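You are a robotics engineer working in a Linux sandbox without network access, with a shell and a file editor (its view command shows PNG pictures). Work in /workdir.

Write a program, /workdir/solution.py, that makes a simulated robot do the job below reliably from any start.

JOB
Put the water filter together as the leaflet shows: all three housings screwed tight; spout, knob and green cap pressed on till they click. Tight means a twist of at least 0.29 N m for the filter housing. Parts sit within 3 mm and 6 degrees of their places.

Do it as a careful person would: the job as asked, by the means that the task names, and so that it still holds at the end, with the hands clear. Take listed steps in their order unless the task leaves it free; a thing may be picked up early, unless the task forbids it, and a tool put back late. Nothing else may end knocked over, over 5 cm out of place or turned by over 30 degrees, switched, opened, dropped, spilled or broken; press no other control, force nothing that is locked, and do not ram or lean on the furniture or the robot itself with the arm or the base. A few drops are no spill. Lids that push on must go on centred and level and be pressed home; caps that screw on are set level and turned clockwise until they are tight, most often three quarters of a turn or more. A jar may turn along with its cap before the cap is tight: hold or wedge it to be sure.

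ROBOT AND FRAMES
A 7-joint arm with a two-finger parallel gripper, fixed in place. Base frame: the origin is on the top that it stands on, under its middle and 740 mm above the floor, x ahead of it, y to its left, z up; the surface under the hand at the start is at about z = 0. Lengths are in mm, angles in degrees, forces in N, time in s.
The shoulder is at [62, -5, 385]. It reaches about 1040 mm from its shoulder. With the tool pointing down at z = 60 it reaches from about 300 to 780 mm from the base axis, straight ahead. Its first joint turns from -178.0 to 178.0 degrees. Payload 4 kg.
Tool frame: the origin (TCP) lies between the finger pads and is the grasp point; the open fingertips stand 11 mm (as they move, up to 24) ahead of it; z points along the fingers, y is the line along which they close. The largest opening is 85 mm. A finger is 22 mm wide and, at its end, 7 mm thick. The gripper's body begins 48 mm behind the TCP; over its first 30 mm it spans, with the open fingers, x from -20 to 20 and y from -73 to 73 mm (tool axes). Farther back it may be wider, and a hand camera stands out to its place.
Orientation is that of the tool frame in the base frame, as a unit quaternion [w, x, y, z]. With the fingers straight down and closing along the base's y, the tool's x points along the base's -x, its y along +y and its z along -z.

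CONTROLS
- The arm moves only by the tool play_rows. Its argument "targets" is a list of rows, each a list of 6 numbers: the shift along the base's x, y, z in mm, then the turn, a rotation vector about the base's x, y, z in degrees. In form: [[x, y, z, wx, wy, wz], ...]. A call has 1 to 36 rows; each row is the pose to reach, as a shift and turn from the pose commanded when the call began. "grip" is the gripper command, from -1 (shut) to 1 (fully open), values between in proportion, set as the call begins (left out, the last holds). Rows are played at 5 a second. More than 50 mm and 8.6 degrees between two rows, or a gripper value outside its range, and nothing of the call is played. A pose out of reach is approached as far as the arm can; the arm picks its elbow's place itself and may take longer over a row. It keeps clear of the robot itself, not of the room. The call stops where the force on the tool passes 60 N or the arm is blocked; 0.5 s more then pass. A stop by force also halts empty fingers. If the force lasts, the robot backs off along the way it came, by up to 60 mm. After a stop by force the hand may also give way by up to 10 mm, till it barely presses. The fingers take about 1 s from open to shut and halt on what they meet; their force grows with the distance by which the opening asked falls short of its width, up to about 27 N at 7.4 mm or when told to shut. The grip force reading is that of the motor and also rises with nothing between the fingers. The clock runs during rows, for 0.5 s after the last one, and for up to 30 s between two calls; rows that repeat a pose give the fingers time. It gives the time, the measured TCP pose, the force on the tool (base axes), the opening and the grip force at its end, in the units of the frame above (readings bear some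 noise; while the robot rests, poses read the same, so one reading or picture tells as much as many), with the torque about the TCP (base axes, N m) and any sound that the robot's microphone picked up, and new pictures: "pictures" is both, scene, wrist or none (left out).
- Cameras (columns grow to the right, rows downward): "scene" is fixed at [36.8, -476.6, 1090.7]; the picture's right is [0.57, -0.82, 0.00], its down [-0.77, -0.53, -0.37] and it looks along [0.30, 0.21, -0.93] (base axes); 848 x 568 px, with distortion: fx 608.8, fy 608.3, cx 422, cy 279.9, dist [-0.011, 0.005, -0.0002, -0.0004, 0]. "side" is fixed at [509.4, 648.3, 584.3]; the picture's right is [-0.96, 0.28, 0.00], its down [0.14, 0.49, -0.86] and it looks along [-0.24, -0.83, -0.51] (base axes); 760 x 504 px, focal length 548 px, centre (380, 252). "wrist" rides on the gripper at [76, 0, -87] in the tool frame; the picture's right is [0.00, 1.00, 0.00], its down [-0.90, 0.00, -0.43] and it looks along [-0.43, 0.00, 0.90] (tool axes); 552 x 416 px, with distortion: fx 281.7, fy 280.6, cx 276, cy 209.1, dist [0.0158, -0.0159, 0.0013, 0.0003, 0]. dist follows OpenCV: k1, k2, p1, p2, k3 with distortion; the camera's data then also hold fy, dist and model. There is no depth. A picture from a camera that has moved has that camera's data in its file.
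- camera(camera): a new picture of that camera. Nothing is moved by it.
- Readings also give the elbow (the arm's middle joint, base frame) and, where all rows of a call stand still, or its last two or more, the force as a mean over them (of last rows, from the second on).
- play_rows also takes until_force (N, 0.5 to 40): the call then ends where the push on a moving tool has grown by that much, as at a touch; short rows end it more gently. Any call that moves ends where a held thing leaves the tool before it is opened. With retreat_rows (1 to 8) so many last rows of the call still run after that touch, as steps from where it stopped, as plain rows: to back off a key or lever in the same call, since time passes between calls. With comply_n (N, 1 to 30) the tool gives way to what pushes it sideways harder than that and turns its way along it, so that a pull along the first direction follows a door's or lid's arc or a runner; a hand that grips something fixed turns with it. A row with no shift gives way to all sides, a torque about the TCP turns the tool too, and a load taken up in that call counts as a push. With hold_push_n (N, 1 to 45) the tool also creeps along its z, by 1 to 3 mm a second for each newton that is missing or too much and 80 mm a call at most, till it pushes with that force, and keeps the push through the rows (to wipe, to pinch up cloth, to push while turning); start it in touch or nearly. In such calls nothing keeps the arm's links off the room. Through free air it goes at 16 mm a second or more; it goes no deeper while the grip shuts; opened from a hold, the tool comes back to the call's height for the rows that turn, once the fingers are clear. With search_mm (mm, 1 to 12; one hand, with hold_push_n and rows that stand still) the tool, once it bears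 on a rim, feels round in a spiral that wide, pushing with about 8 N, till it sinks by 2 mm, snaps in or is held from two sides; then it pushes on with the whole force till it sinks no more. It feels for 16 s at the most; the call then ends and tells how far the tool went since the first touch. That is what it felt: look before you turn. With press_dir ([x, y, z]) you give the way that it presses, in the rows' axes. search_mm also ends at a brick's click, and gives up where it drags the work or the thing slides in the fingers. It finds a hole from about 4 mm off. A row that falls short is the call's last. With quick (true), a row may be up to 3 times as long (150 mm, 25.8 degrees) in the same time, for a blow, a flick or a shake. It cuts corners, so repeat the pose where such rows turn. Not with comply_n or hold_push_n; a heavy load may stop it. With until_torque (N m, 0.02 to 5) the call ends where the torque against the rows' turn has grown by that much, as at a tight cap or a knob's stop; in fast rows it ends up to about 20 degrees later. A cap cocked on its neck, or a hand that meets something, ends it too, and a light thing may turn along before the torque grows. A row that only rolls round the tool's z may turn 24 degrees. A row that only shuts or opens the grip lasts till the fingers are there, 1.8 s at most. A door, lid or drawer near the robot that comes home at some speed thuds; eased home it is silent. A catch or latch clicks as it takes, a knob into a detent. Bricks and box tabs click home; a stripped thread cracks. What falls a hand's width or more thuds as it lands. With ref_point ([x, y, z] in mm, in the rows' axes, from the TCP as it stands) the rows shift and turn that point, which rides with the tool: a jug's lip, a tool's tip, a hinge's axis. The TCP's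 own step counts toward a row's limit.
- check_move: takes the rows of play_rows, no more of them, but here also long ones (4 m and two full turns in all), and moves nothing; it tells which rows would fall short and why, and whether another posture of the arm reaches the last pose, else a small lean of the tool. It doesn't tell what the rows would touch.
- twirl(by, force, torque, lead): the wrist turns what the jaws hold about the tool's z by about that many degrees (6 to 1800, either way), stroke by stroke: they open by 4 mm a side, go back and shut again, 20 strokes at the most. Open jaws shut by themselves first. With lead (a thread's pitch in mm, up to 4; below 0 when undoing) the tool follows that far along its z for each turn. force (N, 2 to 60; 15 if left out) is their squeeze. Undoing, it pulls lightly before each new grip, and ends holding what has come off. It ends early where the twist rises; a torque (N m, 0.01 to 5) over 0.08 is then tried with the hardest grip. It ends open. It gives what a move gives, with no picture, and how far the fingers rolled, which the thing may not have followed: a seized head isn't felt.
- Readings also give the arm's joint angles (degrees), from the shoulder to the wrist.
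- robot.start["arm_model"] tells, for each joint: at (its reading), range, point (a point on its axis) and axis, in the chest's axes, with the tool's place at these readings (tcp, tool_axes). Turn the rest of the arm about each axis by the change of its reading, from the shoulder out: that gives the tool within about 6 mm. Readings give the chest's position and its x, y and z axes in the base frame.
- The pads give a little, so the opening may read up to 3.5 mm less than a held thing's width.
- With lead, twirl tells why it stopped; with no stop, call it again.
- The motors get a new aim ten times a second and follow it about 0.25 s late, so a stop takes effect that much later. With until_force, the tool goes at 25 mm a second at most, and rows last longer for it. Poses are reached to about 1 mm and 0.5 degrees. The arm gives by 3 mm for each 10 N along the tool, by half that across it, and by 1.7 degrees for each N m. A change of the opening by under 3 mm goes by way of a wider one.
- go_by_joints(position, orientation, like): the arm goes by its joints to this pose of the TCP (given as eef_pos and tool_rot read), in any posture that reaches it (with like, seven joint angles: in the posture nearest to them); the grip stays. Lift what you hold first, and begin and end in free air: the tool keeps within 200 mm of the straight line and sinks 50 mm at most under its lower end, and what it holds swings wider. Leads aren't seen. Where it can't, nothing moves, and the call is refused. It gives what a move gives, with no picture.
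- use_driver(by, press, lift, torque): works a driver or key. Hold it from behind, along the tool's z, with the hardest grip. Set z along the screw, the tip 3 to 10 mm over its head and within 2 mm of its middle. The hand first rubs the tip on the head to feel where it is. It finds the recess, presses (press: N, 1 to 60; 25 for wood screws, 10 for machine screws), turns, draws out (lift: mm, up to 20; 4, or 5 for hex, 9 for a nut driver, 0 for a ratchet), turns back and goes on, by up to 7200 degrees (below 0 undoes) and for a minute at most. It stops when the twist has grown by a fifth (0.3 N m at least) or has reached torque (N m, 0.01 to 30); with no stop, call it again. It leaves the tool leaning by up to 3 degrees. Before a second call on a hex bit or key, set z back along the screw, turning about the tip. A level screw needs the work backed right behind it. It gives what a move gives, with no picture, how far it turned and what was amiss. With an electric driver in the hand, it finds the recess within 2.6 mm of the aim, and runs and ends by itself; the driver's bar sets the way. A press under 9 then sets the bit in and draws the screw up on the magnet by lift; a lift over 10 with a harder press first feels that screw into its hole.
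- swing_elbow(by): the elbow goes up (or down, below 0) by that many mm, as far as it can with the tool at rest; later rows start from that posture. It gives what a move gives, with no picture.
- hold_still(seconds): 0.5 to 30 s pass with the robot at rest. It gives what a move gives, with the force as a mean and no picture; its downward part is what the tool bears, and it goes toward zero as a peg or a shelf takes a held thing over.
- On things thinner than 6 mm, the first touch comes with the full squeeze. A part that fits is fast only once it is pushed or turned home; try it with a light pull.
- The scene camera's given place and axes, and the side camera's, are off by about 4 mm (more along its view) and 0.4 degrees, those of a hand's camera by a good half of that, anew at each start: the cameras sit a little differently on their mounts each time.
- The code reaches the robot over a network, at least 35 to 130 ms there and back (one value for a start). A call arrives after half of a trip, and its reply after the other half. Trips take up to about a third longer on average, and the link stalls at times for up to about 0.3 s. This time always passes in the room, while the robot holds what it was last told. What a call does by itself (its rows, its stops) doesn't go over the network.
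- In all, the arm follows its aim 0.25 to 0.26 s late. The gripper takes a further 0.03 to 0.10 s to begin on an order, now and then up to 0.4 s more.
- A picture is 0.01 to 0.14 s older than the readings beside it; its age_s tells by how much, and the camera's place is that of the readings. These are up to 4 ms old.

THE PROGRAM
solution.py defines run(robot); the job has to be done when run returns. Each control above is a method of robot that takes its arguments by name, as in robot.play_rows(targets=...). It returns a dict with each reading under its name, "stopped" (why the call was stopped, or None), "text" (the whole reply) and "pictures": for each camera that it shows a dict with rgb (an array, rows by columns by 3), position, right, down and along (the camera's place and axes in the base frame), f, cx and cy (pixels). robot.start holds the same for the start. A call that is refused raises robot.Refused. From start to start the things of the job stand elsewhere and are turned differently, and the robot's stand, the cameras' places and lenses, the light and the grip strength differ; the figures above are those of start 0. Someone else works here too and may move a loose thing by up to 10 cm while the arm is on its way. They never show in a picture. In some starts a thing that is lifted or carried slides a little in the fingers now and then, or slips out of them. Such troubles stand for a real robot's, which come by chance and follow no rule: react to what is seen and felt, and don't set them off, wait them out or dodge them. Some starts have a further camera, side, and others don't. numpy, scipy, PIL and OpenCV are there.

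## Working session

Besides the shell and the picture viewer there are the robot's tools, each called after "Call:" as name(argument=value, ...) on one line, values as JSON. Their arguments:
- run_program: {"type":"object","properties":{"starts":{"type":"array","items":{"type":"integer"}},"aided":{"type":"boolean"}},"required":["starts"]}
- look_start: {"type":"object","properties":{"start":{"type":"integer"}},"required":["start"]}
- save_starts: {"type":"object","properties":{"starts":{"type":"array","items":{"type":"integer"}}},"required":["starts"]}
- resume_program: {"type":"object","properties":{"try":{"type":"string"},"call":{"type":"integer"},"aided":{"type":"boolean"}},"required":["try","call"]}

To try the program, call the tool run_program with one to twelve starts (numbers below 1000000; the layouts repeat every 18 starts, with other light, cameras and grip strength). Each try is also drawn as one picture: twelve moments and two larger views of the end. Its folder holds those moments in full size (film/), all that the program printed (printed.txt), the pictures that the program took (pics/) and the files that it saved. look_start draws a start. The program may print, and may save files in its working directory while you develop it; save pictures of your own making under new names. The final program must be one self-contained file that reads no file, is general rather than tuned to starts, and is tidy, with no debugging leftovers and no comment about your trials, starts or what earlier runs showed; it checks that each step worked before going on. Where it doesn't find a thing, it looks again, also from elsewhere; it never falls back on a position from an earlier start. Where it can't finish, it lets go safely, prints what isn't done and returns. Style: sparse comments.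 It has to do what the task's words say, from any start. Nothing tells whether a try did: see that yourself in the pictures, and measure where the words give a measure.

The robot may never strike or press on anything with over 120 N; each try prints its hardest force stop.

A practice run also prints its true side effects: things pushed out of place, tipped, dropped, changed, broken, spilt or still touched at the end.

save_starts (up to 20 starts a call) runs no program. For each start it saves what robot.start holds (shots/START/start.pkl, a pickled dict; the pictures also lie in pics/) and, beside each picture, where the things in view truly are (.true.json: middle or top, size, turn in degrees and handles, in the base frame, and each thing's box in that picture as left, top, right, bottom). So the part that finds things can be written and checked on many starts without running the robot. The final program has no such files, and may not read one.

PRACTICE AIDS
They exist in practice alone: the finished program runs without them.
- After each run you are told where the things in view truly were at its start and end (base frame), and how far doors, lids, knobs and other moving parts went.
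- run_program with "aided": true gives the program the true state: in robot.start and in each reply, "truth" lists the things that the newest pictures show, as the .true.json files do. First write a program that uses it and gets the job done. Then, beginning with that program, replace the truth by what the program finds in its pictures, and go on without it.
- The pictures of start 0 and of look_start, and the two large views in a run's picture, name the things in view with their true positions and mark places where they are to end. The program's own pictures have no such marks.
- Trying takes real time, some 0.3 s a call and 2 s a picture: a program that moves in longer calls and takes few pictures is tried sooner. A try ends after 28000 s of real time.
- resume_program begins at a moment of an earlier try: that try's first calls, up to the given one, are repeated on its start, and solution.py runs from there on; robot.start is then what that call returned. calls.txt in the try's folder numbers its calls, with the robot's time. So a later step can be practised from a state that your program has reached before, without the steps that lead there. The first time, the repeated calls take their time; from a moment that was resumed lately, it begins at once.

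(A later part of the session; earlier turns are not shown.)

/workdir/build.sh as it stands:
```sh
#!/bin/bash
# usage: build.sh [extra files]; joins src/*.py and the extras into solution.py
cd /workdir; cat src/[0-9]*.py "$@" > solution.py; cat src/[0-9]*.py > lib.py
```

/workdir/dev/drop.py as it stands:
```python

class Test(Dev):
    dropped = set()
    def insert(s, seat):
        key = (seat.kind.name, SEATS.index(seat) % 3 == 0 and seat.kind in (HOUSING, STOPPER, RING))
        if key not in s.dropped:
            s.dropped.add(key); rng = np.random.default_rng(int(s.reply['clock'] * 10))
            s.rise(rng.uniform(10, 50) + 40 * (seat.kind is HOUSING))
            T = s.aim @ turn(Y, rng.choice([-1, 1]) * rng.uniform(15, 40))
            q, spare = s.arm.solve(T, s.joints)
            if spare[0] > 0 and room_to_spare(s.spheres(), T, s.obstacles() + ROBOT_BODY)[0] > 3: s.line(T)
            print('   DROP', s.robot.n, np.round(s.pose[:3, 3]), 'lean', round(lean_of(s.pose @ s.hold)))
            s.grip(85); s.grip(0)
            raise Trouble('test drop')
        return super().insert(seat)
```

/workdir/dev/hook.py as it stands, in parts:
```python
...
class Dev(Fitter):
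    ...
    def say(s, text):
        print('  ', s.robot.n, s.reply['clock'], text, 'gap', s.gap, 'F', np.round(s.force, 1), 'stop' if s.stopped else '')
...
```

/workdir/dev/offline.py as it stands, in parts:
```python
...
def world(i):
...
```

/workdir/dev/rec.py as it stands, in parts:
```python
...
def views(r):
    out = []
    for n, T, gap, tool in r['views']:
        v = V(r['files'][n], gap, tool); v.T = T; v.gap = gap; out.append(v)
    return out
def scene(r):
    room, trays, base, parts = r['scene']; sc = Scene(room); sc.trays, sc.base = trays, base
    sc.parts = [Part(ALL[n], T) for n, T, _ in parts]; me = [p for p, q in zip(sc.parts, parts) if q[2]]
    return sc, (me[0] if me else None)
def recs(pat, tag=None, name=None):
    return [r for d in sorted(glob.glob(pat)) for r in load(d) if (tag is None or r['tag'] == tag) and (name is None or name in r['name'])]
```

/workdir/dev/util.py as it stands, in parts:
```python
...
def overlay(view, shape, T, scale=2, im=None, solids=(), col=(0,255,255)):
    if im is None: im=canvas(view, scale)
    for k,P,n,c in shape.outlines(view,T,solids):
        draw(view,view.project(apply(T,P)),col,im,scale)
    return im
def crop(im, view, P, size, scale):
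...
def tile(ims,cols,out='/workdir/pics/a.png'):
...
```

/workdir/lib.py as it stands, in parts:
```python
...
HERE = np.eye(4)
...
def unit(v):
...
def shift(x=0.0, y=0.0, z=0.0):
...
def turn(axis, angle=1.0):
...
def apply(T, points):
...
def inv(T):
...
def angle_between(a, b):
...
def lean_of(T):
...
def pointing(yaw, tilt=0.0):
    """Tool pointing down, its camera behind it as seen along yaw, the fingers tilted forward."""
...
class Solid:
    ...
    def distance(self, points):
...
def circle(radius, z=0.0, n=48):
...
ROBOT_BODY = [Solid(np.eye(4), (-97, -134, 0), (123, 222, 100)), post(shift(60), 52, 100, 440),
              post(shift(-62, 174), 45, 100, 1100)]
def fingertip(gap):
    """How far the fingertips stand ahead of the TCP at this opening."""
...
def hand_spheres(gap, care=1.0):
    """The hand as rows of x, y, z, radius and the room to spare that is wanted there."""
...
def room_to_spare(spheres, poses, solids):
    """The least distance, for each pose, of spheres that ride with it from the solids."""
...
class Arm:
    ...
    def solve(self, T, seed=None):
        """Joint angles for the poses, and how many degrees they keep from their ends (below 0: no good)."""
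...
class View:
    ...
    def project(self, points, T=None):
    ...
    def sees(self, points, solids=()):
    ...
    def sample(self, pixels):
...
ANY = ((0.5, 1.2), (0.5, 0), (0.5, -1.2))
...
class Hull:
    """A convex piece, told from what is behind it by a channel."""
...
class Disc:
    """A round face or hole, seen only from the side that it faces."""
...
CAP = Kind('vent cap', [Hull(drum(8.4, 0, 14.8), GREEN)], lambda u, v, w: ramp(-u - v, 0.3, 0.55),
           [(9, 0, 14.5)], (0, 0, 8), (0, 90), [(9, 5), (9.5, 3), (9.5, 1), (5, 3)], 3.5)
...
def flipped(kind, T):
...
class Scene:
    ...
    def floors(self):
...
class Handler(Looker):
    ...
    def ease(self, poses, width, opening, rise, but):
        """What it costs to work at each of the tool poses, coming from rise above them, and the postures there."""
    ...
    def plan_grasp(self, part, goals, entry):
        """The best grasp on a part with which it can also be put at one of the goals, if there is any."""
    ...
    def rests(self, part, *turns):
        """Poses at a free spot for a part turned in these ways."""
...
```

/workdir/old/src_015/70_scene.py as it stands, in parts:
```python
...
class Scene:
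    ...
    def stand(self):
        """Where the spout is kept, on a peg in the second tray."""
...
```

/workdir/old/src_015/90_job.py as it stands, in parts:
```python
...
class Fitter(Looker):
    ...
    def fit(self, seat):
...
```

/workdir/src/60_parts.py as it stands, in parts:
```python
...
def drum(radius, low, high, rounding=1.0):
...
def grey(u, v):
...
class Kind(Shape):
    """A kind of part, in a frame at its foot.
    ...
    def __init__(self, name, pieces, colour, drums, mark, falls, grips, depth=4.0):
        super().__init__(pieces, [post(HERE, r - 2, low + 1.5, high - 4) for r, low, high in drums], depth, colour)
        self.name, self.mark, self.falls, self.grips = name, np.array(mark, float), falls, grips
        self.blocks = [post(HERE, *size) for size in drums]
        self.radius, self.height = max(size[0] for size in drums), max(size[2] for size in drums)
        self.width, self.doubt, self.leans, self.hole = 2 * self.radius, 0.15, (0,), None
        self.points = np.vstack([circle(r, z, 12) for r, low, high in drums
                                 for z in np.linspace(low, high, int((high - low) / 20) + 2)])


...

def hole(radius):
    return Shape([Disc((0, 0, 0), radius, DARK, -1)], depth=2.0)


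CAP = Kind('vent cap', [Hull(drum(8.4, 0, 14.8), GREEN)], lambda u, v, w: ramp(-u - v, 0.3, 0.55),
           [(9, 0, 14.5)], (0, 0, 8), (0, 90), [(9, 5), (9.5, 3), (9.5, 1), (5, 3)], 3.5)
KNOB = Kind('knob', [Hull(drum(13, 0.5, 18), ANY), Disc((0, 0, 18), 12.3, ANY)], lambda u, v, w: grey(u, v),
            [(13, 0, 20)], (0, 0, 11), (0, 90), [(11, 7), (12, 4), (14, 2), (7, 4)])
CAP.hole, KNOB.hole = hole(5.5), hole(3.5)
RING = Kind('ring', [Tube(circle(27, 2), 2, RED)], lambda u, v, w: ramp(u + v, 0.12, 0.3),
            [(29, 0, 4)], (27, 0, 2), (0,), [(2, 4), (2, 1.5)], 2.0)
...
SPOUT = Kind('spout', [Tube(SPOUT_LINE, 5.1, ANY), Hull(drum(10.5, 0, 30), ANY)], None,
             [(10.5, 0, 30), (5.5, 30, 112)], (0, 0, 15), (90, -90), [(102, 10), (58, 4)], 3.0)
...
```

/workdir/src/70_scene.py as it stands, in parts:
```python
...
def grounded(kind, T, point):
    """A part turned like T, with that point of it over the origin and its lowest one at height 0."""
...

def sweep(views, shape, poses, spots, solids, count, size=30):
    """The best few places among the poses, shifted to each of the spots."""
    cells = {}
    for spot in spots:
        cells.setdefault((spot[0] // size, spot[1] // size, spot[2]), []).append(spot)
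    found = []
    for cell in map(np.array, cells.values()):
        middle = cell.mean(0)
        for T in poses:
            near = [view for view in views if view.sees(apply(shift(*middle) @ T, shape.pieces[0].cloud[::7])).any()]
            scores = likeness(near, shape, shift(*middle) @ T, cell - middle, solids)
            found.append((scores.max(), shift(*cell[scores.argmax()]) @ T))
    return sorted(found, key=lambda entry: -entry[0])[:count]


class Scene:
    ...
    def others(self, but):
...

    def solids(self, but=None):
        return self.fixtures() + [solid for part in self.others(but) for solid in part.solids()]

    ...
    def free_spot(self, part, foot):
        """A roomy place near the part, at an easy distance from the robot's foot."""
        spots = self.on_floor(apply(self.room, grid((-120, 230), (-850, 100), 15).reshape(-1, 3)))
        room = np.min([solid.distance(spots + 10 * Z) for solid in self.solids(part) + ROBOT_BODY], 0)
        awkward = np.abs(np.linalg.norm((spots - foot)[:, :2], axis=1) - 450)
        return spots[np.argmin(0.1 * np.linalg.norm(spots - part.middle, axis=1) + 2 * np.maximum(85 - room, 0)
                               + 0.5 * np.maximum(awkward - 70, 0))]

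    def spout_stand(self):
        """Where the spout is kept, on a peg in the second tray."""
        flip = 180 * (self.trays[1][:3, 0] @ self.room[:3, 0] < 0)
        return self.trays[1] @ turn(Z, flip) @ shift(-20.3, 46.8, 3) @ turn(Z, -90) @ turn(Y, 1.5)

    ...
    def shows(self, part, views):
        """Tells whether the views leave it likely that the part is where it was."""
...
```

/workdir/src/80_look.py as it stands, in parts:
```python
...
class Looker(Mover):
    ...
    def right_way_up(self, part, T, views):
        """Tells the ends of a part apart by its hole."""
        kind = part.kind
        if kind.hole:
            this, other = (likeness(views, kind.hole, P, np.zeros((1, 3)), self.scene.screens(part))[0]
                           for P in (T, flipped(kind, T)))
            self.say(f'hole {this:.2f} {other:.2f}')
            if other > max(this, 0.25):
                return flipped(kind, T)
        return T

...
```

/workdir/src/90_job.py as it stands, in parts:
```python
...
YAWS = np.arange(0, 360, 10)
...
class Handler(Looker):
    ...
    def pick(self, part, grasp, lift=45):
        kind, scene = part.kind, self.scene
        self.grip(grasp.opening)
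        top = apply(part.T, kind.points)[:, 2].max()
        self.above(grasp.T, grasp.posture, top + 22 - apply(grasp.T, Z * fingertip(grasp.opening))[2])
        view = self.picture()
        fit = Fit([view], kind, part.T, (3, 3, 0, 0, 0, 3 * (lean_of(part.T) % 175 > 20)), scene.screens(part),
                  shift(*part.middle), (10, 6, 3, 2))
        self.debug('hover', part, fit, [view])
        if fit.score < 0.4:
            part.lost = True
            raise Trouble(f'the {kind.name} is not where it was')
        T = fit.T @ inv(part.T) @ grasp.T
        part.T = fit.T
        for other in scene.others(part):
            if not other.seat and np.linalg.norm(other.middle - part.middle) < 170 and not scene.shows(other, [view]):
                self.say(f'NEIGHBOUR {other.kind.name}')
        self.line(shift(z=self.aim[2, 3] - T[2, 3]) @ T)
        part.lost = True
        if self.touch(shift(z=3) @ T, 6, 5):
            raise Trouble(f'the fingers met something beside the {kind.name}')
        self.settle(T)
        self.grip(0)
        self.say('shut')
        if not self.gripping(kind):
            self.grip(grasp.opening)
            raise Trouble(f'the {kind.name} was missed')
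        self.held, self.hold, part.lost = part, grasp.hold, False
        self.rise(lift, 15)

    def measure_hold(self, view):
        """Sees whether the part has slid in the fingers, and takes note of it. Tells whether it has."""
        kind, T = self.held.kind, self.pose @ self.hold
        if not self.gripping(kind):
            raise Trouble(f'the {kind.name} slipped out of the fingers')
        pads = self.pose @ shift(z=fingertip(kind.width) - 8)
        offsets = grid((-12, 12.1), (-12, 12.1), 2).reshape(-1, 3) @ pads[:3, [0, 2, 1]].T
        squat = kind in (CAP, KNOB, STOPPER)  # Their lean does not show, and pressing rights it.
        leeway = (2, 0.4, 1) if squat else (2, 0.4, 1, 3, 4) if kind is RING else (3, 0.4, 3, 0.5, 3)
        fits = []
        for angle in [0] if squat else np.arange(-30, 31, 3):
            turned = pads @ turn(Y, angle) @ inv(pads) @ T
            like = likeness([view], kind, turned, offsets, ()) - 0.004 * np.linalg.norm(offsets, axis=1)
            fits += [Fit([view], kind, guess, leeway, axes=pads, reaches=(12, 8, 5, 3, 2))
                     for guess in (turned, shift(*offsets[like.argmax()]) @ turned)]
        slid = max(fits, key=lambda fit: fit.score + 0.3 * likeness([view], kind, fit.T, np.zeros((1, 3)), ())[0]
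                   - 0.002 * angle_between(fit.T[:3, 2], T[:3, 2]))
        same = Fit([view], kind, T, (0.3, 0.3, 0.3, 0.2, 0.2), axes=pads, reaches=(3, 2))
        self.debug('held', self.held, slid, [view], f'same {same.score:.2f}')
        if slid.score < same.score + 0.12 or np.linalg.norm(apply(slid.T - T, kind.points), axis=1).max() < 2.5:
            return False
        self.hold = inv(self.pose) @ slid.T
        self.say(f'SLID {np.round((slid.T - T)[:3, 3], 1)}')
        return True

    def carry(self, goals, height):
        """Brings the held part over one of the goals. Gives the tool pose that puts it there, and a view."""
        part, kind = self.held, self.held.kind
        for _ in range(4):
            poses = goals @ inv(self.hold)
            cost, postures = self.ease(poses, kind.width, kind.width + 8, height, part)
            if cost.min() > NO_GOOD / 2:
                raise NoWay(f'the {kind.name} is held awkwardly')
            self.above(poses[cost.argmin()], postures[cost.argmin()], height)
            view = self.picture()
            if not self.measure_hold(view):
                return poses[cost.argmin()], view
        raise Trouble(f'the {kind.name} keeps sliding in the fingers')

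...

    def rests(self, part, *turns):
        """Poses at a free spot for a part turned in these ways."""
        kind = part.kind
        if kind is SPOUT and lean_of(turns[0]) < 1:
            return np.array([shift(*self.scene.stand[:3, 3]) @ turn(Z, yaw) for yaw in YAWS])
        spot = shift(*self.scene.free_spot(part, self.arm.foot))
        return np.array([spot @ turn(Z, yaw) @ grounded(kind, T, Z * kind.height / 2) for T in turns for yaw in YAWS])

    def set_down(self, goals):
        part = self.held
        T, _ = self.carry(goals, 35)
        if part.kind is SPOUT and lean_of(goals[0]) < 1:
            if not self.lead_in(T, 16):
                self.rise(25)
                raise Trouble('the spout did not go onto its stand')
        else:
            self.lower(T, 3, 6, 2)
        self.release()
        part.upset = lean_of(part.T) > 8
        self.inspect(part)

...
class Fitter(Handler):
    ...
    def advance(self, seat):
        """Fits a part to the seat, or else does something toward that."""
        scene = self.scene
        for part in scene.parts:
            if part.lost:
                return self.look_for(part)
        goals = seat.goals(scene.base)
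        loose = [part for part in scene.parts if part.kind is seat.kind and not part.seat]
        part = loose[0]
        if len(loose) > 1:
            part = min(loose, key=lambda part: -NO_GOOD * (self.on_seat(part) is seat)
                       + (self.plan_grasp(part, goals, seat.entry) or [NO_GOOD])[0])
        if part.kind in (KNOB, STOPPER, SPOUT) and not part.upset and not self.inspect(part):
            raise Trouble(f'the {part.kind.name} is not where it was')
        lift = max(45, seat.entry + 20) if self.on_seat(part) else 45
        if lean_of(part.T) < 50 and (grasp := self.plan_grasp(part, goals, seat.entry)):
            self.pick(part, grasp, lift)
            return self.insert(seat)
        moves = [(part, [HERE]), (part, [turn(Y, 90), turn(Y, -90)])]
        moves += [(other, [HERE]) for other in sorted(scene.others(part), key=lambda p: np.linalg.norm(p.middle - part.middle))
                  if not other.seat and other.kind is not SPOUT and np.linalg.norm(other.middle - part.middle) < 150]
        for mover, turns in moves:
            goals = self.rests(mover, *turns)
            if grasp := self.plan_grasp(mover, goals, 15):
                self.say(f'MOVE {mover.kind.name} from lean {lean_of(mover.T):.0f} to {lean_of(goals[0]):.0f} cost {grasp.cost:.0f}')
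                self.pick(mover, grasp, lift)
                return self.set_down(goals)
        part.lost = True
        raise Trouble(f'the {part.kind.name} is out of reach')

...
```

View /workdir/pics/a.png

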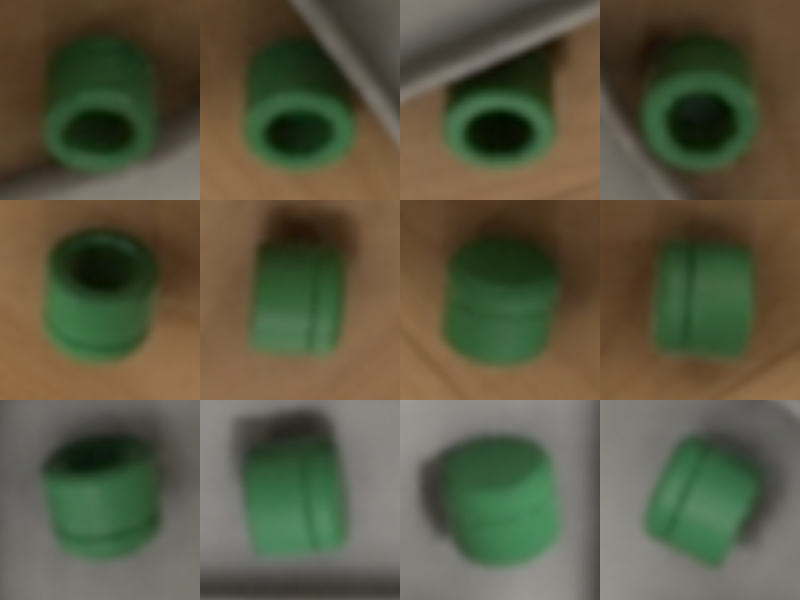

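```bash
cd /workdir && python3 - <<'E'
from dev.rec import *
from dev.offline import world
m=world(5)
for r in recs('runs/016_start5','inspect','vent')[1:4]:
  m.scene,part=scene(r)
  for T in (r['T'],flipped(CAP,r['T'])):
    part.T=T
    goals=m.rests(part,HERE); g=m.plan_grasp(part,goals,15); print(g and g.cost, T[:3,2].round(2), T[2,3].round(1))
    kind=CAP
    for h,d in kind.grips[1:3]:
        tools=np.array([shift(z=h)@pointing(0,p)@shift(z=d-fingertip(kind.width)) for p in (-52.5,-45,-37.5,37.5,45,52.5)])
        P=(part.T@np.array([turn(Z,a) for a in (90,270)])[:,None]@tools).reshape(-1,4,4); P=P[P[:,2,2]<0]
        print('   ',room_to_spare(hand_spheres(18),P,m.scene.floors()).round(1), m.arm.solve(P)[1].round(), m.ease(P,18,26,60,part)[0].round())
E
```

```text
113.38998205401971 [0.77 0.64 0.02] 8.9
    [  1.5   0.7 -12.6  -0.    0.7   1.5] [25. 26. 28. 28. 26. 25.] [   41.    51. 10000. 10000.    45.    38.]
    [  3.1   2.1 -11.4   1.2   2.1   3.1] [25. 26. 28. 28. 26. 25.] [   41.    50. 10000.    57.    45.    38.]
None [-0.77 -0.64 -0.02] 9.2
    [ -0.3   0.4   1.2   1.2   0.4 -14. ] [ 2.  2.  4. 38. 28. 17.] [10000. 11978. 11657. 11631. 11949. 10000.]
    [  0.9   1.8   2.7   2.7   1.8 -12.8] [ 2.  2.  4. 38. 28. 17.] [12273. 11993. 11670. 11644. 11964. 10000.]
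113.68382097229207 [0.74 0.67 0.01] 8.9
    [  1.4   0.6 -13.6  -0.1   0.6   1.4] [24. 25. 27. 27. 25. 24.] [   42.    51. 10000. 10000.    46.    38.]
    [  3.    2.  -12.4   1.1   2.    3. ] [24. 25. 27. 27. 25. 24.] [   42.    51. 10000.    71.    46.    38.]
None [-0.74 -0.67 -0.01] 9.1
    [ -0.3   0.4   1.2   1.2   0.4 -13.1] [ 2.  2.  3. 37. 26. 15.] [10000. 12139. 11801. 11773. 12109. 10000.]
    [  0.9   1.8   2.7   2.7   1.8 -11.9] [ 2.  2.  3. 37. 26. 14.] [12451. 12155. 11814. 11787. 12125. 10000.]
112.97138201214884 [0.76 0.64 0.03] 8.7
    [  1.4   0.6 -11.7  -0.1   0.6   1.4] [25. 26. 28. 28. 26. 25.] [   41.    50. 10000. 10000.    45.    38.]
    [  3.    2.1 -10.4   1.2   2.1   3. ] [25. 26. 28. 28. 26. 25.] [   41.    50. 10000.    56.    45.    38.]
None [-0.76 -0.64 -0.03] 9.1
    [ -0.4   0.2   1.    1.    0.2 -15.1] [ 2.  2.  3. 38. 27. 16.] [10000. 10000. 11722. 11695. 10000. 10000.]
    [  0.7   1.6   2.6   2.6   1.6 -14. ] [ 2.  2.  3. 37. 27. 15.] [12341. 12059. 11735. 11708. 12030. 10000.]
```

```bash
cd /workdir && cat > dev/ed.py <<'E'
def sub(f, a, b):
    f='/workdir/'+f; s=open(f).read(); assert s.count(a)==1, (f, s.count(a), a); open(f,'w').write(s.replace(a,b))
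def cut(f, a, b, new):
    f='/workdir/'+f; s=open(f).read(); assert s.count(a)==1, (f, s.count(a), a); i=s.index(a); j=s.index(b,i) if b else len(s); open(f,'w').write(s[:i]+new+s[j:])
E
python3 - <<'E'
from dev.ed import *
cut('src/60_parts.py','def hole(radius):',"CAP = Kind",'')
sub('src/60_parts.py',"CAP.hole, KNOB.hole = hole(5.5), hole(3.5)\n","")
sub('src/60_parts.py',"self.width, self.doubt, self.leans, self.hole = 2 * self.radius, 0.15, (0,), None","self.width, self.doubt, self.leans = 2 * self.radius, 0.15, (0,)")
sub('src/70_scene.py','def sweep(','''def hollowness(T, views):
    """How much darker the middle of a small part's foot looks than its rim."""
    middle, rim = apply(T, circle(1.5, 0, 4)), apply(T, circle(7.2, 0, 16))
    return max((1 - view.sample(view.project(middle)).mean() / np.median(view.sample(view.project(rim)).mean(1))
                for view in views if unit(view.eye - T[:3, 3]) @ T[:3, 2] < -0.3 and view.sees(middle).all()), default=0.15)


def sweep(''')
cut('src/80_look.py',"        if kind.hole:","        return T\n\n    def find_again",'''        if kind in (CAP, KNOB):
            self.say(f'hole {hollowness(T, views):.2f} {hollowness(flipped(kind, T), views):.2f}')
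            if hollowness(flipped(kind, T), views) > hollowness(T, views):
                return flipped(kind, T)
''')
cut('src/70_scene.py',"        room = np.min([solid.distance(spots + 10 * Z)","    def spout_stand",'''        cost = 0.1 * np.linalg.norm(spots - part.middle, axis=1)
        cost += 0.5 * np.maximum(np.abs(np.linalg.norm((spots - foot)[:, :2], axis=1) - 450) - 70, 0)
        for height, room, weight in ((10, 85, 2), (220, 240, 0.5)):
            least = np.min([solid.distance(spots + height * Z) for solid in self.solids(part) + ROBOT_BODY], 0)
            cost += weight * np.maximum(room - least, 0)
        return spots[cost.argmin()]

''')
cut('src/90_job.py',"    def rests(self","    def set_down",'''    def rests(self, part, *turns):
        """Poses at a free spot for a part turned in these ways."""
        kind = part.kind
        if kind is SPOUT and lean_of(turns[0]) < 1:
            return np.array([shift(*self.scene.stand[:3, 3]) @ turn(Z, yaw) for yaw in YAWS])
        spot = shift(*self.scene.free_spot(part, self.arm.foot))
        return np.array([spot @ turn(Z, yaw) @ grounded(kind, T, Z * kind.height / 2) for T in turns for yaw in YAWS])

    def beds(self, part):
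        """Poses on its side at a free spot, from which a part is easily stood up."""
        kind = part.kind
        goals = self.rests(part, *(turn(X if kind is SPOUT else Y, lean) for lean in (90, -90)))
        tools = np.array([shift(z=kind.height / 2) @ pointing(side, 45) @ shift(z=-fingertip(kind.width))
                          for side in (0, 90, 180, 270)])
        cost = self.ease((goals[:, None] @ tools).reshape(-1, 4, 4), kind.width, kind.width + 16, 60, part)[0]
        cost = cost.reshape(len(goals), -1).min(1)
        return goals[cost < cost.min() + 15]

''')
sub('src/90_job.py',"        part.upset = lean_of(part.T) > 8\n","        part.upset = True\n")
cut('src/90_job.py',"        moves = [(part, [HERE])","            if grasp := self.plan_grasp(mover",'''        moves = [(part, self.rests(part, HERE)), (part, self.beds(part))]
        moves += [(other, self.rests(other, HERE)) for other in scene.neighbours(part) if other.kind is not SPOUT]
        for mover, goals in moves:
''')
sub('src/70_scene.py',"    def solids(self, but=None):",'''    def neighbours(self, part):
        """The loose parts close to this one, the nearest first."""
        loose = sorted(self.others(part), key=lambda other: np.linalg.norm(other.middle - part.middle))
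        return [other for other in loose if not other.seat and np.linalg.norm(other.middle - part.middle) < 160]

    def solids(self, but=None):''')
cut('src/90_job.py',"        for other in scene.others(part):\n            if not other.seat and","                self.say(f'NEIGH","        for other in scene.neighbours(part):\n            if not scene.shows(other, [view]):\n")
E
./build.sh dev/hook.py dev/drop.py; python3 - <<'E'
from dev.rec import *
for d in ('runs/016_start5','runs/016_start13'):
    print([(round(lean_of(r['T'])), r['truth']['tilt'], round(float(hollowness(r['T'],views(r))),2), round(float(hollowness(flipped(CAP,r['T']),views(r))),2)) for r in recs(d,'inspect','vent')])
E
```

```text
[(0, 180, 0.15, 0.95), (89, 90, 0.2, 0.74), (89, 90, 0.31, 0.67), (89, 90, 0.24, 0.7), (91, 90, 0.14, 0.78), (90, 90, 0.19, 0.79), (90, 90, 0.18, 0.69), (90, 90, 0.21, 0.68), (89, 90, 0.23, 0.78), (90, 90, 0.21, 0.61), (90, 90, 0.21, 0.67), (90, 90, 0.19, 0.7), (90, 90, 0.16, 0.66), (90, 90, 0.32, 0.77), (90, 90, 0.17, 0.78)]
[(93, 86, 0.24, 0.76), (89, 90, 0.29, 0.73), (90, 90, 0.29, 0.73), (92, 86, 0.26, 0.67), (92, 86, 0.24, 0.68), (93, 86, 0.24, 0.81), (91, 86, 0.15, 0.71), (88, 90, 0.24, 0.58), (89, 90, 0.35, 0.61), (0, 180, 0.15, 0.91), (0, 180, 0.15, 0.84), (0, 180, 0.15, 0.88), (0, 180, 0.15, 0.85), (0, 180, 0.15, 0.86)]
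```

```bash
cd /workdir && sed -i 's/default=0.15)/default=0.42)/' src/70_scene.py && ./build.sh dev/hook.py dev/drop.py && cat > dev/short.py <<'E'
"""one line per step"""
import sys, re
for d in sys.argv[1:]:
    print('==', d); out = ''
    for l in open(d + '/log.txt'):
        l = re.sub(r'\s+', ' ', l).strip(); l = re.sub(r' gap [\d.]+ F \[[^\]]*\]', '', l); l = re.sub(r'^\d+ [\d.]+ ', '', l)
        if re.match(r'[A-Z ]+ \d+ [\d.]+$', l) and not l.startswith('DROP'): print(out); out = l.split()[0][:4] + ' ' + l.split()[-2] + ':'; continue
        m = re.match(r'(\w+) (\w+).*score ([\d.]+).*lean (\d+)( worth [\d.]+)?(.*err \[([^\]]*)\] true tilt (\d+))?', l)
        if m:
            e = max(abs(float(x)) for x in m[7].split()) if m[7] else 0
            if m[1] == 'base' and float(m[3]) > .5: continue
            l = f"{m[1]} {m[3][1:]}" + (f" w{m[5][8:]}" if m[5] else '') + (f" L{m[4]}/{m[8]}" if int(m[4]) > 5 or int(m[8] or 0) > 5 else '') + (f" e{e}" if e > 2 else '')
        l = re.sub(r'lowered (\d+): \[.* (\S+) ?\]( stop)?', r'low\1 \2', re.sub(r'\s+\]', ']', l)).replace('Trying again, as ', '! ')
        l = re.sub(r'~ \d+ \w+ (stopped in row \d+: )?', '~', l).replace("the force on the tool changed by as much as was asked; the commanded pose now lies on the row's line, as far along as the tool got", '').replace('it sank and bears again, or is held from two sides', 'sank').replace('; the commanded pose is now the measured one', '').replace('the twist at the wrist rose to the torque asked for', 'tq')
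        if l != 'shut': out += ' ' + l[:110] + ';'
    print(out)
E
```

```text
(no output)
```

Call:
run_program(starts=[5,13], aided=true)

```text
start 5: the program ran to its end; ended at 193 s after 70 calls; force stops 0; side effects: wf vent is still touched; picture: runs/017_start5/film.png
truly, at the start (base frame, mm): water filter base middle [360.0, 31.0, 29.0], turned -91.0 degrees; sealing ring middle [219.0, 476.0, 14.0], turned -90.0 degrees; sediment cartridge middle [234.0, 220.0, 46.0], turned 160.0 degrees; cartridge stopper middle [359.0, 400.0, 12.0], turned 12.0 degrees; sealing ring middle [219.0, 395.0, 14.0], turned -90.0 degrees; carbon cartridge middle [318.0, 332.0, 50.0], turned -157.0 degrees; cartridge stopper middle [518.0, 368.0, 8.0], turned 155.0 degrees; sealing ring middle [219.0, 314.0, 14.0], turned -90.0 degrees; mineral cartridge middle [443.0, 227.0, 46.0], turned 142.0 degrees; cartridge stopper middle [151.0, 453.0, 8.0], turned -51.0 degrees; filter housing middle [407.0, -216.0, 64.0], turned -4.0 degrees; filter housing middle [412.0, -336.0, 64.0], turned -75.0 degrees; filter housing middle [575.0, -232.0, 60.0], turned -163.0 degrees; filter spout middle [305.0, -255.0, 74.0], turned -90.0 degrees; flow knob middle [256.0, -474.0, 10.0], turned 119.0 degrees; vent cap middle [97.0, -307.0, 7.0], turned -155.0 degrees
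truly, at the end (base frame, mm): water filter base middle [360.0, 31.0, 29.0], turned -91.0 degrees; sealing ring middle [219.0, 476.0, 14.0], turned -90.0 degrees; sediment cartridge middle [234.0, 220.0, 46.0], turned 160.0 degrees; cartridge stopper middle [359.0, 400.0, 12.0], turned 12.0 degrees; sealing ring middle [219.0, 395.0, 14.0], turned -90.0 degrees; carbon cartridge middle [318.0, 332.0, 50.0], turned -157.0 degrees; cartridge stopper middle [518.0, 368.0, 8.0], turned 155.0 degrees; sealing ring middle [219.0, 314.0, 14.0], turned -90.0 degrees; mineral cartridge middle [443.0, 227.0, 46.0], turned 142.0 degrees; cartridge stopper middle [151.0, 453.0, 8.0], turned -51.0 degrees; filter housing middle [407.0, -216.0, 64.0], turned -4.0 degrees; filter housing middle [412.0, -336.0, 64.0], turned -75.0 degrees; filter housing middle [575.0, -232.0, 60.0], turned -163.0 degrees; filter spout middle [305.0, -255.0, 74.0], turned -90.0 degrees; flow knob middle [256.0, -474.0, 10.0], turned 119.0 degrees; vent cap middle [101.0, -366.0, 43.0], turned 109.0 degrees
FAIL Hopeless('the vent cap could not be fitted')

start 13: the program ran to its end; ended at 355 s after 141 calls; force stops 0; side effects: wf knob is still touched; picture: runs/017_start13/film.png
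truly, at the start (base frame, mm): water filter base middle [318.0, -116.0, 29.0], turned -130.0 degrees; sealing ring middle [562.0, 252.0, 14.0], turned -135.0 degrees; sediment cartridge middle [714.0, -47.0, 46.0], turned -90.0 degrees; cartridge stopper middle [661.0, 81.0, 12.0], turned 104.0 degrees; sealing ring middle [505.0, 195.0, 14.0], turned -135.0 degrees; carbon cartridge middle [565.0, 1.0, 50.0], turned -109.0 degrees; cartridge stopper middle [498.0, 432.0, 8.0], turned -119.0 degrees; sealing ring middle [448.0, 137.0, 14.0], turned -135.0 degrees; mineral cartridge middle [410.0, 85.0, 46.0], turned 52.0 degrees; cartridge stopper middle [520.0, -118.0, 8.0], turned -66.0 degrees; filter housing middle [-118.0, -391.0, 60.0], turned -64.0 degrees; filter housing middle [-146.0, -247.0, 60.0], turned -60.0 degrees; filter housing middle [311.0, -550.0, 60.0], turned 165.0 degrees; filter spout middle [106.0, -325.0, 74.0], turned -135.0 degrees; flow knob middle [69.0, -447.0, 14.0], turned -143.0 degrees; vent cap middle [115.0, -236.0, 11.0], turned 133.0 degrees
truly, at the end (base frame, mm): water filter base middle [318.0, -116.0, 29.0], turned -130.0 degrees; sealing ring middle [562.0, 252.0, 14.0], turned -135.0 degrees; sediment cartridge middle [714.0, -47.0, 46.0], turned -90.0 degrees; cartridge stopper middle [661.0, 81.0, 12.0], turned 104.0 degrees; sealing ring middle [505.0, 195.0, 14.0], turned -135.0 degrees; carbon cartridge middle [565.0, 1.0, 50.0], turned -109.0 degrees; cartridge stopper middle [498.0, 432.0, 8.0], turned -119.0 degrees; sealing ring middle [448.0, 137.0, 14.0], turned -135.0 degrees; mineral cartridge middle [410.0, 85.0, 46.0], turned 52.0 degrees; cartridge stopper middle [520.0, -118.0, 8.0], turned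 -66.0 degrees; filter housing middle [-118.0, -391.0, 60.0], turned -64.0 degrees; filter housing middle [-146.0, -247.0, 60.0], turned -60.0 degrees; filter housing middle [311.0, -550.0, 60.0], turned 165.0 degrees; filter spout middle [106.0, -325.0, 74.0], turned -135.0 degrees; flow knob middle [129.0, -418.0, 54.0], turned -69.0 degrees; vent cap middle [319.0, -32.0, 47.0], turned -163.0 degrees
FAIL Hopeless('the knob could not be fitted')
```

```bash
cd /workdir; python3 -m dev.short runs/017_* | cut -c1-420
```

```text
== runs/017_start13
 survey 113.9 mount [ 0.7 -0.3 0.6] [-0.15 0.18 -0.15] bias [ 0.7 -0.2 0.] missing [];
VENT 34: hover .98; DROP 44 [ 112. -238. 97.] lean 0; ! test drop.;
VENT 48: again .79 w.72; inspect .90 w.87; hole 0.42 0.03;
VENT 67: hover .95; held .66; low3 0.8; ~ snap; low17 -0.3; seated .97;
KNOB 88: inspect .70 w.54; hover .72; DROP 103 [ 68. -447. 115.] lean 34; ! test drop.;
KNOB 107: again .68 w.51 L0/180; inspect .77 w.53 L1/180; hole 0.42 0.91;
KNOB 126: MOVE knob from lean 179 to 90 cost 156; hover .73 L179/180 e2.3; held .75 L90/91 e2.3; SLID [1. 0.4 4.5]; ! the knob is held awkwardly.; ! the knob is held awkwardly.; ! the knob is held awkwardly.; ! the knob is held awkwardly.; ! the knob is held awkwardly.; ! the knob is held awkwardly.; ! the knob is held awkwardly.; ! the knob is held awkwardly.; ! the knob is held awkwardly.; ! the knob is held awkwar
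== runs/017_start5
 survey 49.7 mount [-0.1 -0.5 -0.5] [-0.1 -0.27 0.08] bias [ 0.2 0.8 -0.] missing [];
VENT 22: hover .98; DROP 34 [ 99. -309. 103.] lean 36; ! test drop.;
VENT 38: again .88 w.80 L0/180; inspect .78 w.75 L0/180; hole 0.42 0.93;
VENT 51: MOVE vent cap from lean 180 to 90 cost 157; hover .87 L180/180; held .73 L90/90 e8.0; SLID [-7.3 -2.6 0.5]; ! the vent cap is held awkwardly.; ! the vent cap is held awkwardly.; ! the vent cap is held awkwardly.; ! the vent cap is held awkwardly.; ! the vent cap is held awkwardly.; ! the vent cap is held awkwardly.; ! the vent cap is held awkwardly.; ! the vent cap is held awkwardly.; ! the vent cap is held 
```

```bash
cd /workdir && grep -h "held\|hover\|inspect" runs/017_*/log.txt | grep -v Trying | sed 's/  */ /g' | cut -c1-170; python3 - <<'E'
from dev.rec import *
ims=[]
for d,name in (('runs/017_start5','vent'),('runs/017_start13','knob')):
    r=recs(d,'held',name)[-1]; v=views(r)[0]; im=overlay(v,r['kind'],r['prior'],2); im=overlay(v,r['kind'],r['T'],2,im,col=(255,0,255))
    ims.append(crop(im,v,apply(r['prior'],(0,0,8)),250,2))
r=recs('runs/017_start13','inspect','knob')
for q in (r[0],r[-1]):
  for v in views(q)[:3]:
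    ims.append(crop(overlay(v,KNOB,q['T'],4),v,apply(q['T'],(0,0,8)),250,4))
tile(ims,4)
E
```

```text
 hover vent cap [38] score 0.98 seen 1.0 p [-0.2 0. 0. 0. 0. 0. ] lean 0 err [-1.3 0.2 0.2] true tilt 0
 inspect vent cap [55, 59, 63, 67] score 0.90 seen 4.0 p [1.3 1. 0. 0. 0. 0. ] lean 0 worth 0.87 err [-0.5 0.5 0.2] true tilt 0
 hover vent cap [71] score 0.95 seen 1.0 p [-0. -0.3 0. 0. 0. 0. ] lean 0 err [-0.5 0.2 0.2] true tilt 0
 held vent cap [80] score 0.66 seen 1.0 p [0.8 0.2 0.3 0. 0. 0. ] lean 0 same 0.39 err [-0.9 1.1 -0.7] true tilt 0
 inspect knob [91, 93] score 0.70 seen 2.0 p [-1.6 1.4 0. 0. 0. 0. ] lean 0 worth 0.54 err [-0.5 0.5 0. ] true tilt 0
 hover knob [96] score 0.72 seen 1.0 p [0.3 0.3 0. 0. 0. 0. ] lean 0 err [-0.2 0.8 0. ] true tilt 0
 inspect knob [114, 117, 122, 126] score 0.77 seen 3.9 p [-0.9 -0.4 1.9 -1. 0.5 -2.5] lean 1 worth 0.53 err [-0.3 0.2 1.9] true tilt 180
 hover knob [129] score 0.73 seen 1.0 p [0.3 2.2 0. 0. 0. 0. ] lean 179 err [-0.1 2.3 -0.1] true tilt 180
 held knob [139] score 0.75 seen 0.6 p [ 0.5 -0. 0.1 0. 0. 0. ] lean 90 same 0.59 err [-0.2 0.4 2.3] true tilt 91
 hover vent cap [26] score 0.98 seen 1.0 p [ 0.4 -0.3 0. 0. 0. 0. ] lean 0 err [ 0.4 -0.9 0.2] true tilt 0
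 inspect vent cap [45, 47, 49, 51] score 0.78 seen 4.0 p [0.7 1. 0. 0. 0. 0. ] lean 0 worth 0.75 err [-0.3 -0.6 0.2] true tilt 180
 hover vent cap [56] score 0.87 seen 1.0 p [0.4 0.2 0. 0. 0. 0. ] lean 180 err [ 0.1 -0.4 0.6] true tilt 180
 held vent cap [68] score 0.73 seen 0.9 p [-0.8 0. 0.2 0. 0. 0. ] lean 90 same 0.31 err [-8. -3.3 1.4] true tilt 90
```

View /workdir/pics/a.png

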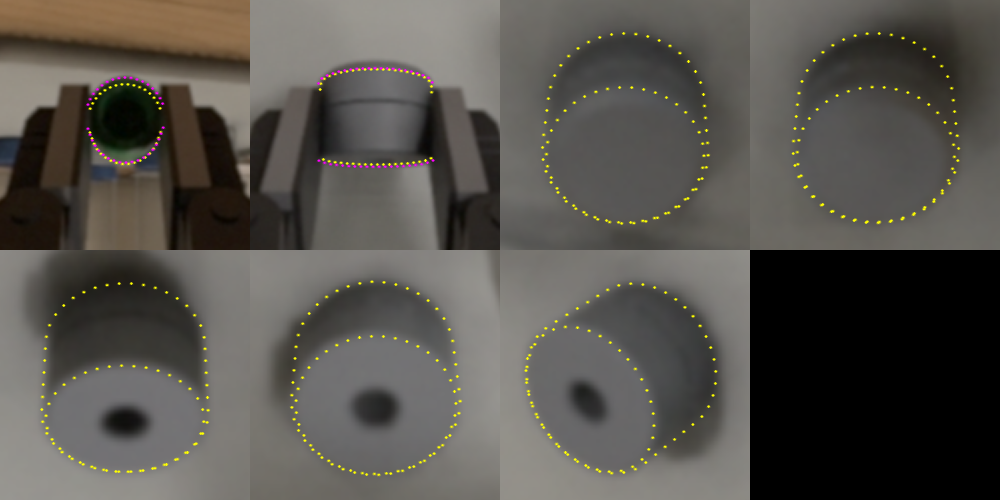

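```bash
cd /workdir && python3 - <<'E'
from dev.ed import *
sub('src/60_parts.py',"KNOB = Kind('knob', [Hull(drum(13, 0.5, 18), ANY), Disc((0, 0, 18), 12.3, ANY)], lambda u, v, w: grey(u, v),\n            [(13, 0, 20)]",
 "KNOB = Kind('knob', [Hull(drum(13, 0.5, 18), ANY), Disc((0, 0, 18), 12.3, ANY), Disc((0, 0, 0), 12.6, ANY, -1)],\n            lambda u, v, w: grey(u, v), [(13, 0, 20)]")
sub('src/90_job.py',"                   - 0.002 * angle_between(fit.T[:3, 2], T[:3, 2]))","                   - 0.002 * angle_between(fit.T[:3, 2], T[:3, 2])\n                   - 0.012 * np.linalg.norm(apply(fit.T @ inv(T), pads[:3, 3]) - pads[:3, 3]))")
sub('src/90_job.py',"def carry(self, goals, height):","def carry(self, goals, height, slack=0):")
sub('src/90_job.py',"cost, postures = self.ease(poses, kind.width, kind.width + 8, height, part)","cost, postures = self.ease(shift(z=slack) @ poses, kind.width, kind.width + 8, height - slack, part)")
sub('src/90_job.py',"T, _ = self.carry(goals, 35)","T, _ = self.carry(goals, 35, 12)")
E
./build.sh dev/hook.py dev/drop.py;  python3 -m dev.holdtest 'runs/01[457]_*' vent knob sediment | tail
```

```text
   017_start5 vent [-2.8  2.8  0. ] True [0.3 6.8 0. ] 0.68 same 0.19
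   017_start5 vent [ 2.6 -0.1 -0. ] True [0.5 7.9 0. ] 0.71 same 0.34
   017_start5 vent [ 2.4  2.5 -0. ] True [0.1 5.1 0. ] 0.69 same 0.05
   017_start5 vent [ 0.3 -0.3  0. ] True [0.5 8.1 0. ] 0.70 same 0.34
vent false 1 / 9 seen 12 / 36 median [0.9 1.6 0. ] max [3.3 8.1 0. ]
   015_start14 knob [ 3.6 -2.2  0. ] False [3.8 1.8 0. ] 0.76 same 0.28
   017_start13 knob [0. 0. 0.] True [4.5 1.  0. ] 0.75 same 0.59
knob false 1 / 7 seen 13 / 28 median [0.8 1.2 0. ] max [3.8 2.8 0. ]
   015_start14 sediment [  1.9   6.6 -19.1] True [7.3 2.4 5.7] 0.56 same 0.31
sediment false 0 / 6 seen 24 / 24 median [0.4 1.2 0.4] max [7.3 2.4 5.7]
```

Call:
run_program(starts=[5,13], aided=true)

```text
start 5: the program ran to its end; ended at 1184 s after 398 calls; force stops 0; side effects: none; picture: runs/018_start5/film.png
truly, at the start (base frame, mm): water filter base middle [360.0, 31.0, 29.0], turned -91.0 degrees; sealing ring middle [219.0, 476.0, 14.0], turned -90.0 degrees; sediment cartridge middle [234.0, 220.0, 46.0], turned 160.0 degrees; cartridge stopper middle [359.0, 400.0, 12.0], turned 12.0 degrees; sealing ring middle [219.0, 395.0, 14.0], turned -90.0 degrees; carbon cartridge middle [318.0, 332.0, 50.0], turned -157.0 degrees; cartridge stopper middle [518.0, 368.0, 8.0], turned 155.0 degrees; sealing ring middle [219.0, 314.0, 14.0], turned -90.0 degrees; mineral cartridge middle [443.0, 227.0, 46.0], turned 142.0 degrees; cartridge stopper middle [151.0, 453.0, 8.0], turned -51.0 degrees; filter housing middle [407.0, -216.0, 64.0], turned -4.0 degrees; filter housing middle [412.0, -336.0, 64.0], turned -75.0 degrees; filter housing middle [575.0, -232.0, 60.0], turned -163.0 degrees; filter spout middle [305.0, -255.0, 74.0], turned -90.0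 degrees; flow knob middle [256.0, -474.0, 10.0], turned 119.0 degrees; vent cap middle [97.0, -307.0, 7.0], turned -155.0 degrees
truly, at the end (base frame, mm): water filter base middle [359.0, 31.0, 29.0], turned -91.0 degrees; sealing ring middle [219.0, 476.0, 14.0], turned -90.0 degrees; sediment cartridge middle [234.0, 220.0, 46.0], turned 160.0 degrees; cartridge stopper middle [359.0, 400.0, 12.0], turned 12.0 degrees; sealing ring middle [222.0, 399.0, 14.0], turned -84.0 degrees; carbon cartridge middle [318.0, 332.0, 50.0], turned -157.0 degrees; cartridge stopper middle [518.0, 368.0, 8.0], turned 155.0 degrees; sealing ring middle [219.0, 314.0, 14.0], turned -90.0 degrees; mineral cartridge middle [443.0, 227.0, 46.0], turned 142.0 degrees; cartridge stopper middle [151.0, 453.0, 8.0], turned -51.0 degrees; filter housing middle [102.0, -456.0, 60.0], turned -14.0 degrees; filter housing middle [412.0, -336.0, 64.0], turned -75.0 degrees; filter housing middle [575.0, -232.0, 60.0], turned -163.0 degrees; filter spout middle [305.0, -255.0, 74.0], turned -90.0 degrees; flow knob middle [252.0, -625.0, 13.0], turned -59.0 degrees; vent cap middle [307.0, 97.0, 47.0], turned -1.0 degrees
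FAIL Hopeless('the knob was not found')

start 13: the program ran to its end; ended at 2982 s after 1113 calls; force stops 0; side effects: wf housing1 was dropped, not set down; wf spout was dropped, not set down; wf housing3 was dropped, not set down; picture: runs/018_start13/film.png
truly, at the start (base frame, mm): water filter base middle [318.0, -116.0, 29.0], turned -130.0 degrees; sealing ring middle [562.0, 252.0, 14.0], turned -135.0 degrees; sediment cartridge middle [714.0, -47.0, 46.0], turned -90.0 degrees; cartridge stopper middle [661.0, 81.0, 12.0], turned 104.0 degrees; sealing ring middle [505.0, 195.0, 14.0], turned -135.0 degrees; carbon cartridge middle [565.0, 1.0, 50.0], turned -109.0 degrees; cartridge stopper middle [498.0, 432.0, 8.0], turned -119.0 degrees; sealing ring middle [448.0, 137.0, 14.0], turned -135.0 degrees; mineral cartridge middle [410.0, 85.0, 46.0], turned 52.0 degrees; cartridge stopper middle [520.0, -118.0, 8.0], turned -66.0 degrees; filter housing middle [-118.0, -391.0, 60.0], turned -64.0 degrees; filter housing middle [-146.0, -247.0, 60.0], turned -60.0 degrees; filter housing middle [311.0, -550.0, 60.0], turned 165.0 degrees; filter spout middle [106.0, -325.0, 74.0], turned -135.0 degrees; flow knob middle [69.0, -447.0, 14.0], turned -143.0 degrees; vent cap middle [115.0, -236.0, 11.0], turned 133.0 degrees
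truly, at the end (base frame, mm): water filter base middle [314.0, -117.0, 29.0], turned -130.0 degrees; sealing ring middle [276.0, -168.0, 42.0], turned 151.0 degrees; sediment cartridge middle [388.0, -38.0, 86.0], turned 86.0 degrees; cartridge stopper middle [277.0, -169.0, 133.0], turned 29.0 degrees; sealing ring middle [388.0, -38.0, 42.0], turned -172.0 degrees; carbon cartridge middle [332.0, -103.0, 86.0], turned -86.0 degrees; cartridge stopper middle [388.0, -37.0, 133.0], turned -150.0 degrees; sealing ring middle [333.0, -103.0, 42.0], turned 178.0 degrees; mineral cartridge middle [276.0, -169.0, 86.0], turned -106.0 degrees; cartridge stopper middle [332.0, -103.0, 133.0], turned -91.0 degrees; filter housing middle [388.0, -38.0, 103.0], turned 47.0 degrees; filter housing middle [276.0, -168.0, 103.0], turned 17.0 degrees; filter housing middle [332.0, -103.0, 103.0], turned 174.0 degrees; filter spout middle [113.0, -451.0, 13.0], turned -151.0 degrees; flow knob middle [201.0, -180.0, 51.0], turned 24.0 degrees; vent cap middle [316.0, -33.0, 47.0], turned -143.0 degrees
FAIL Hopeless('the spout could not be fitted')
```

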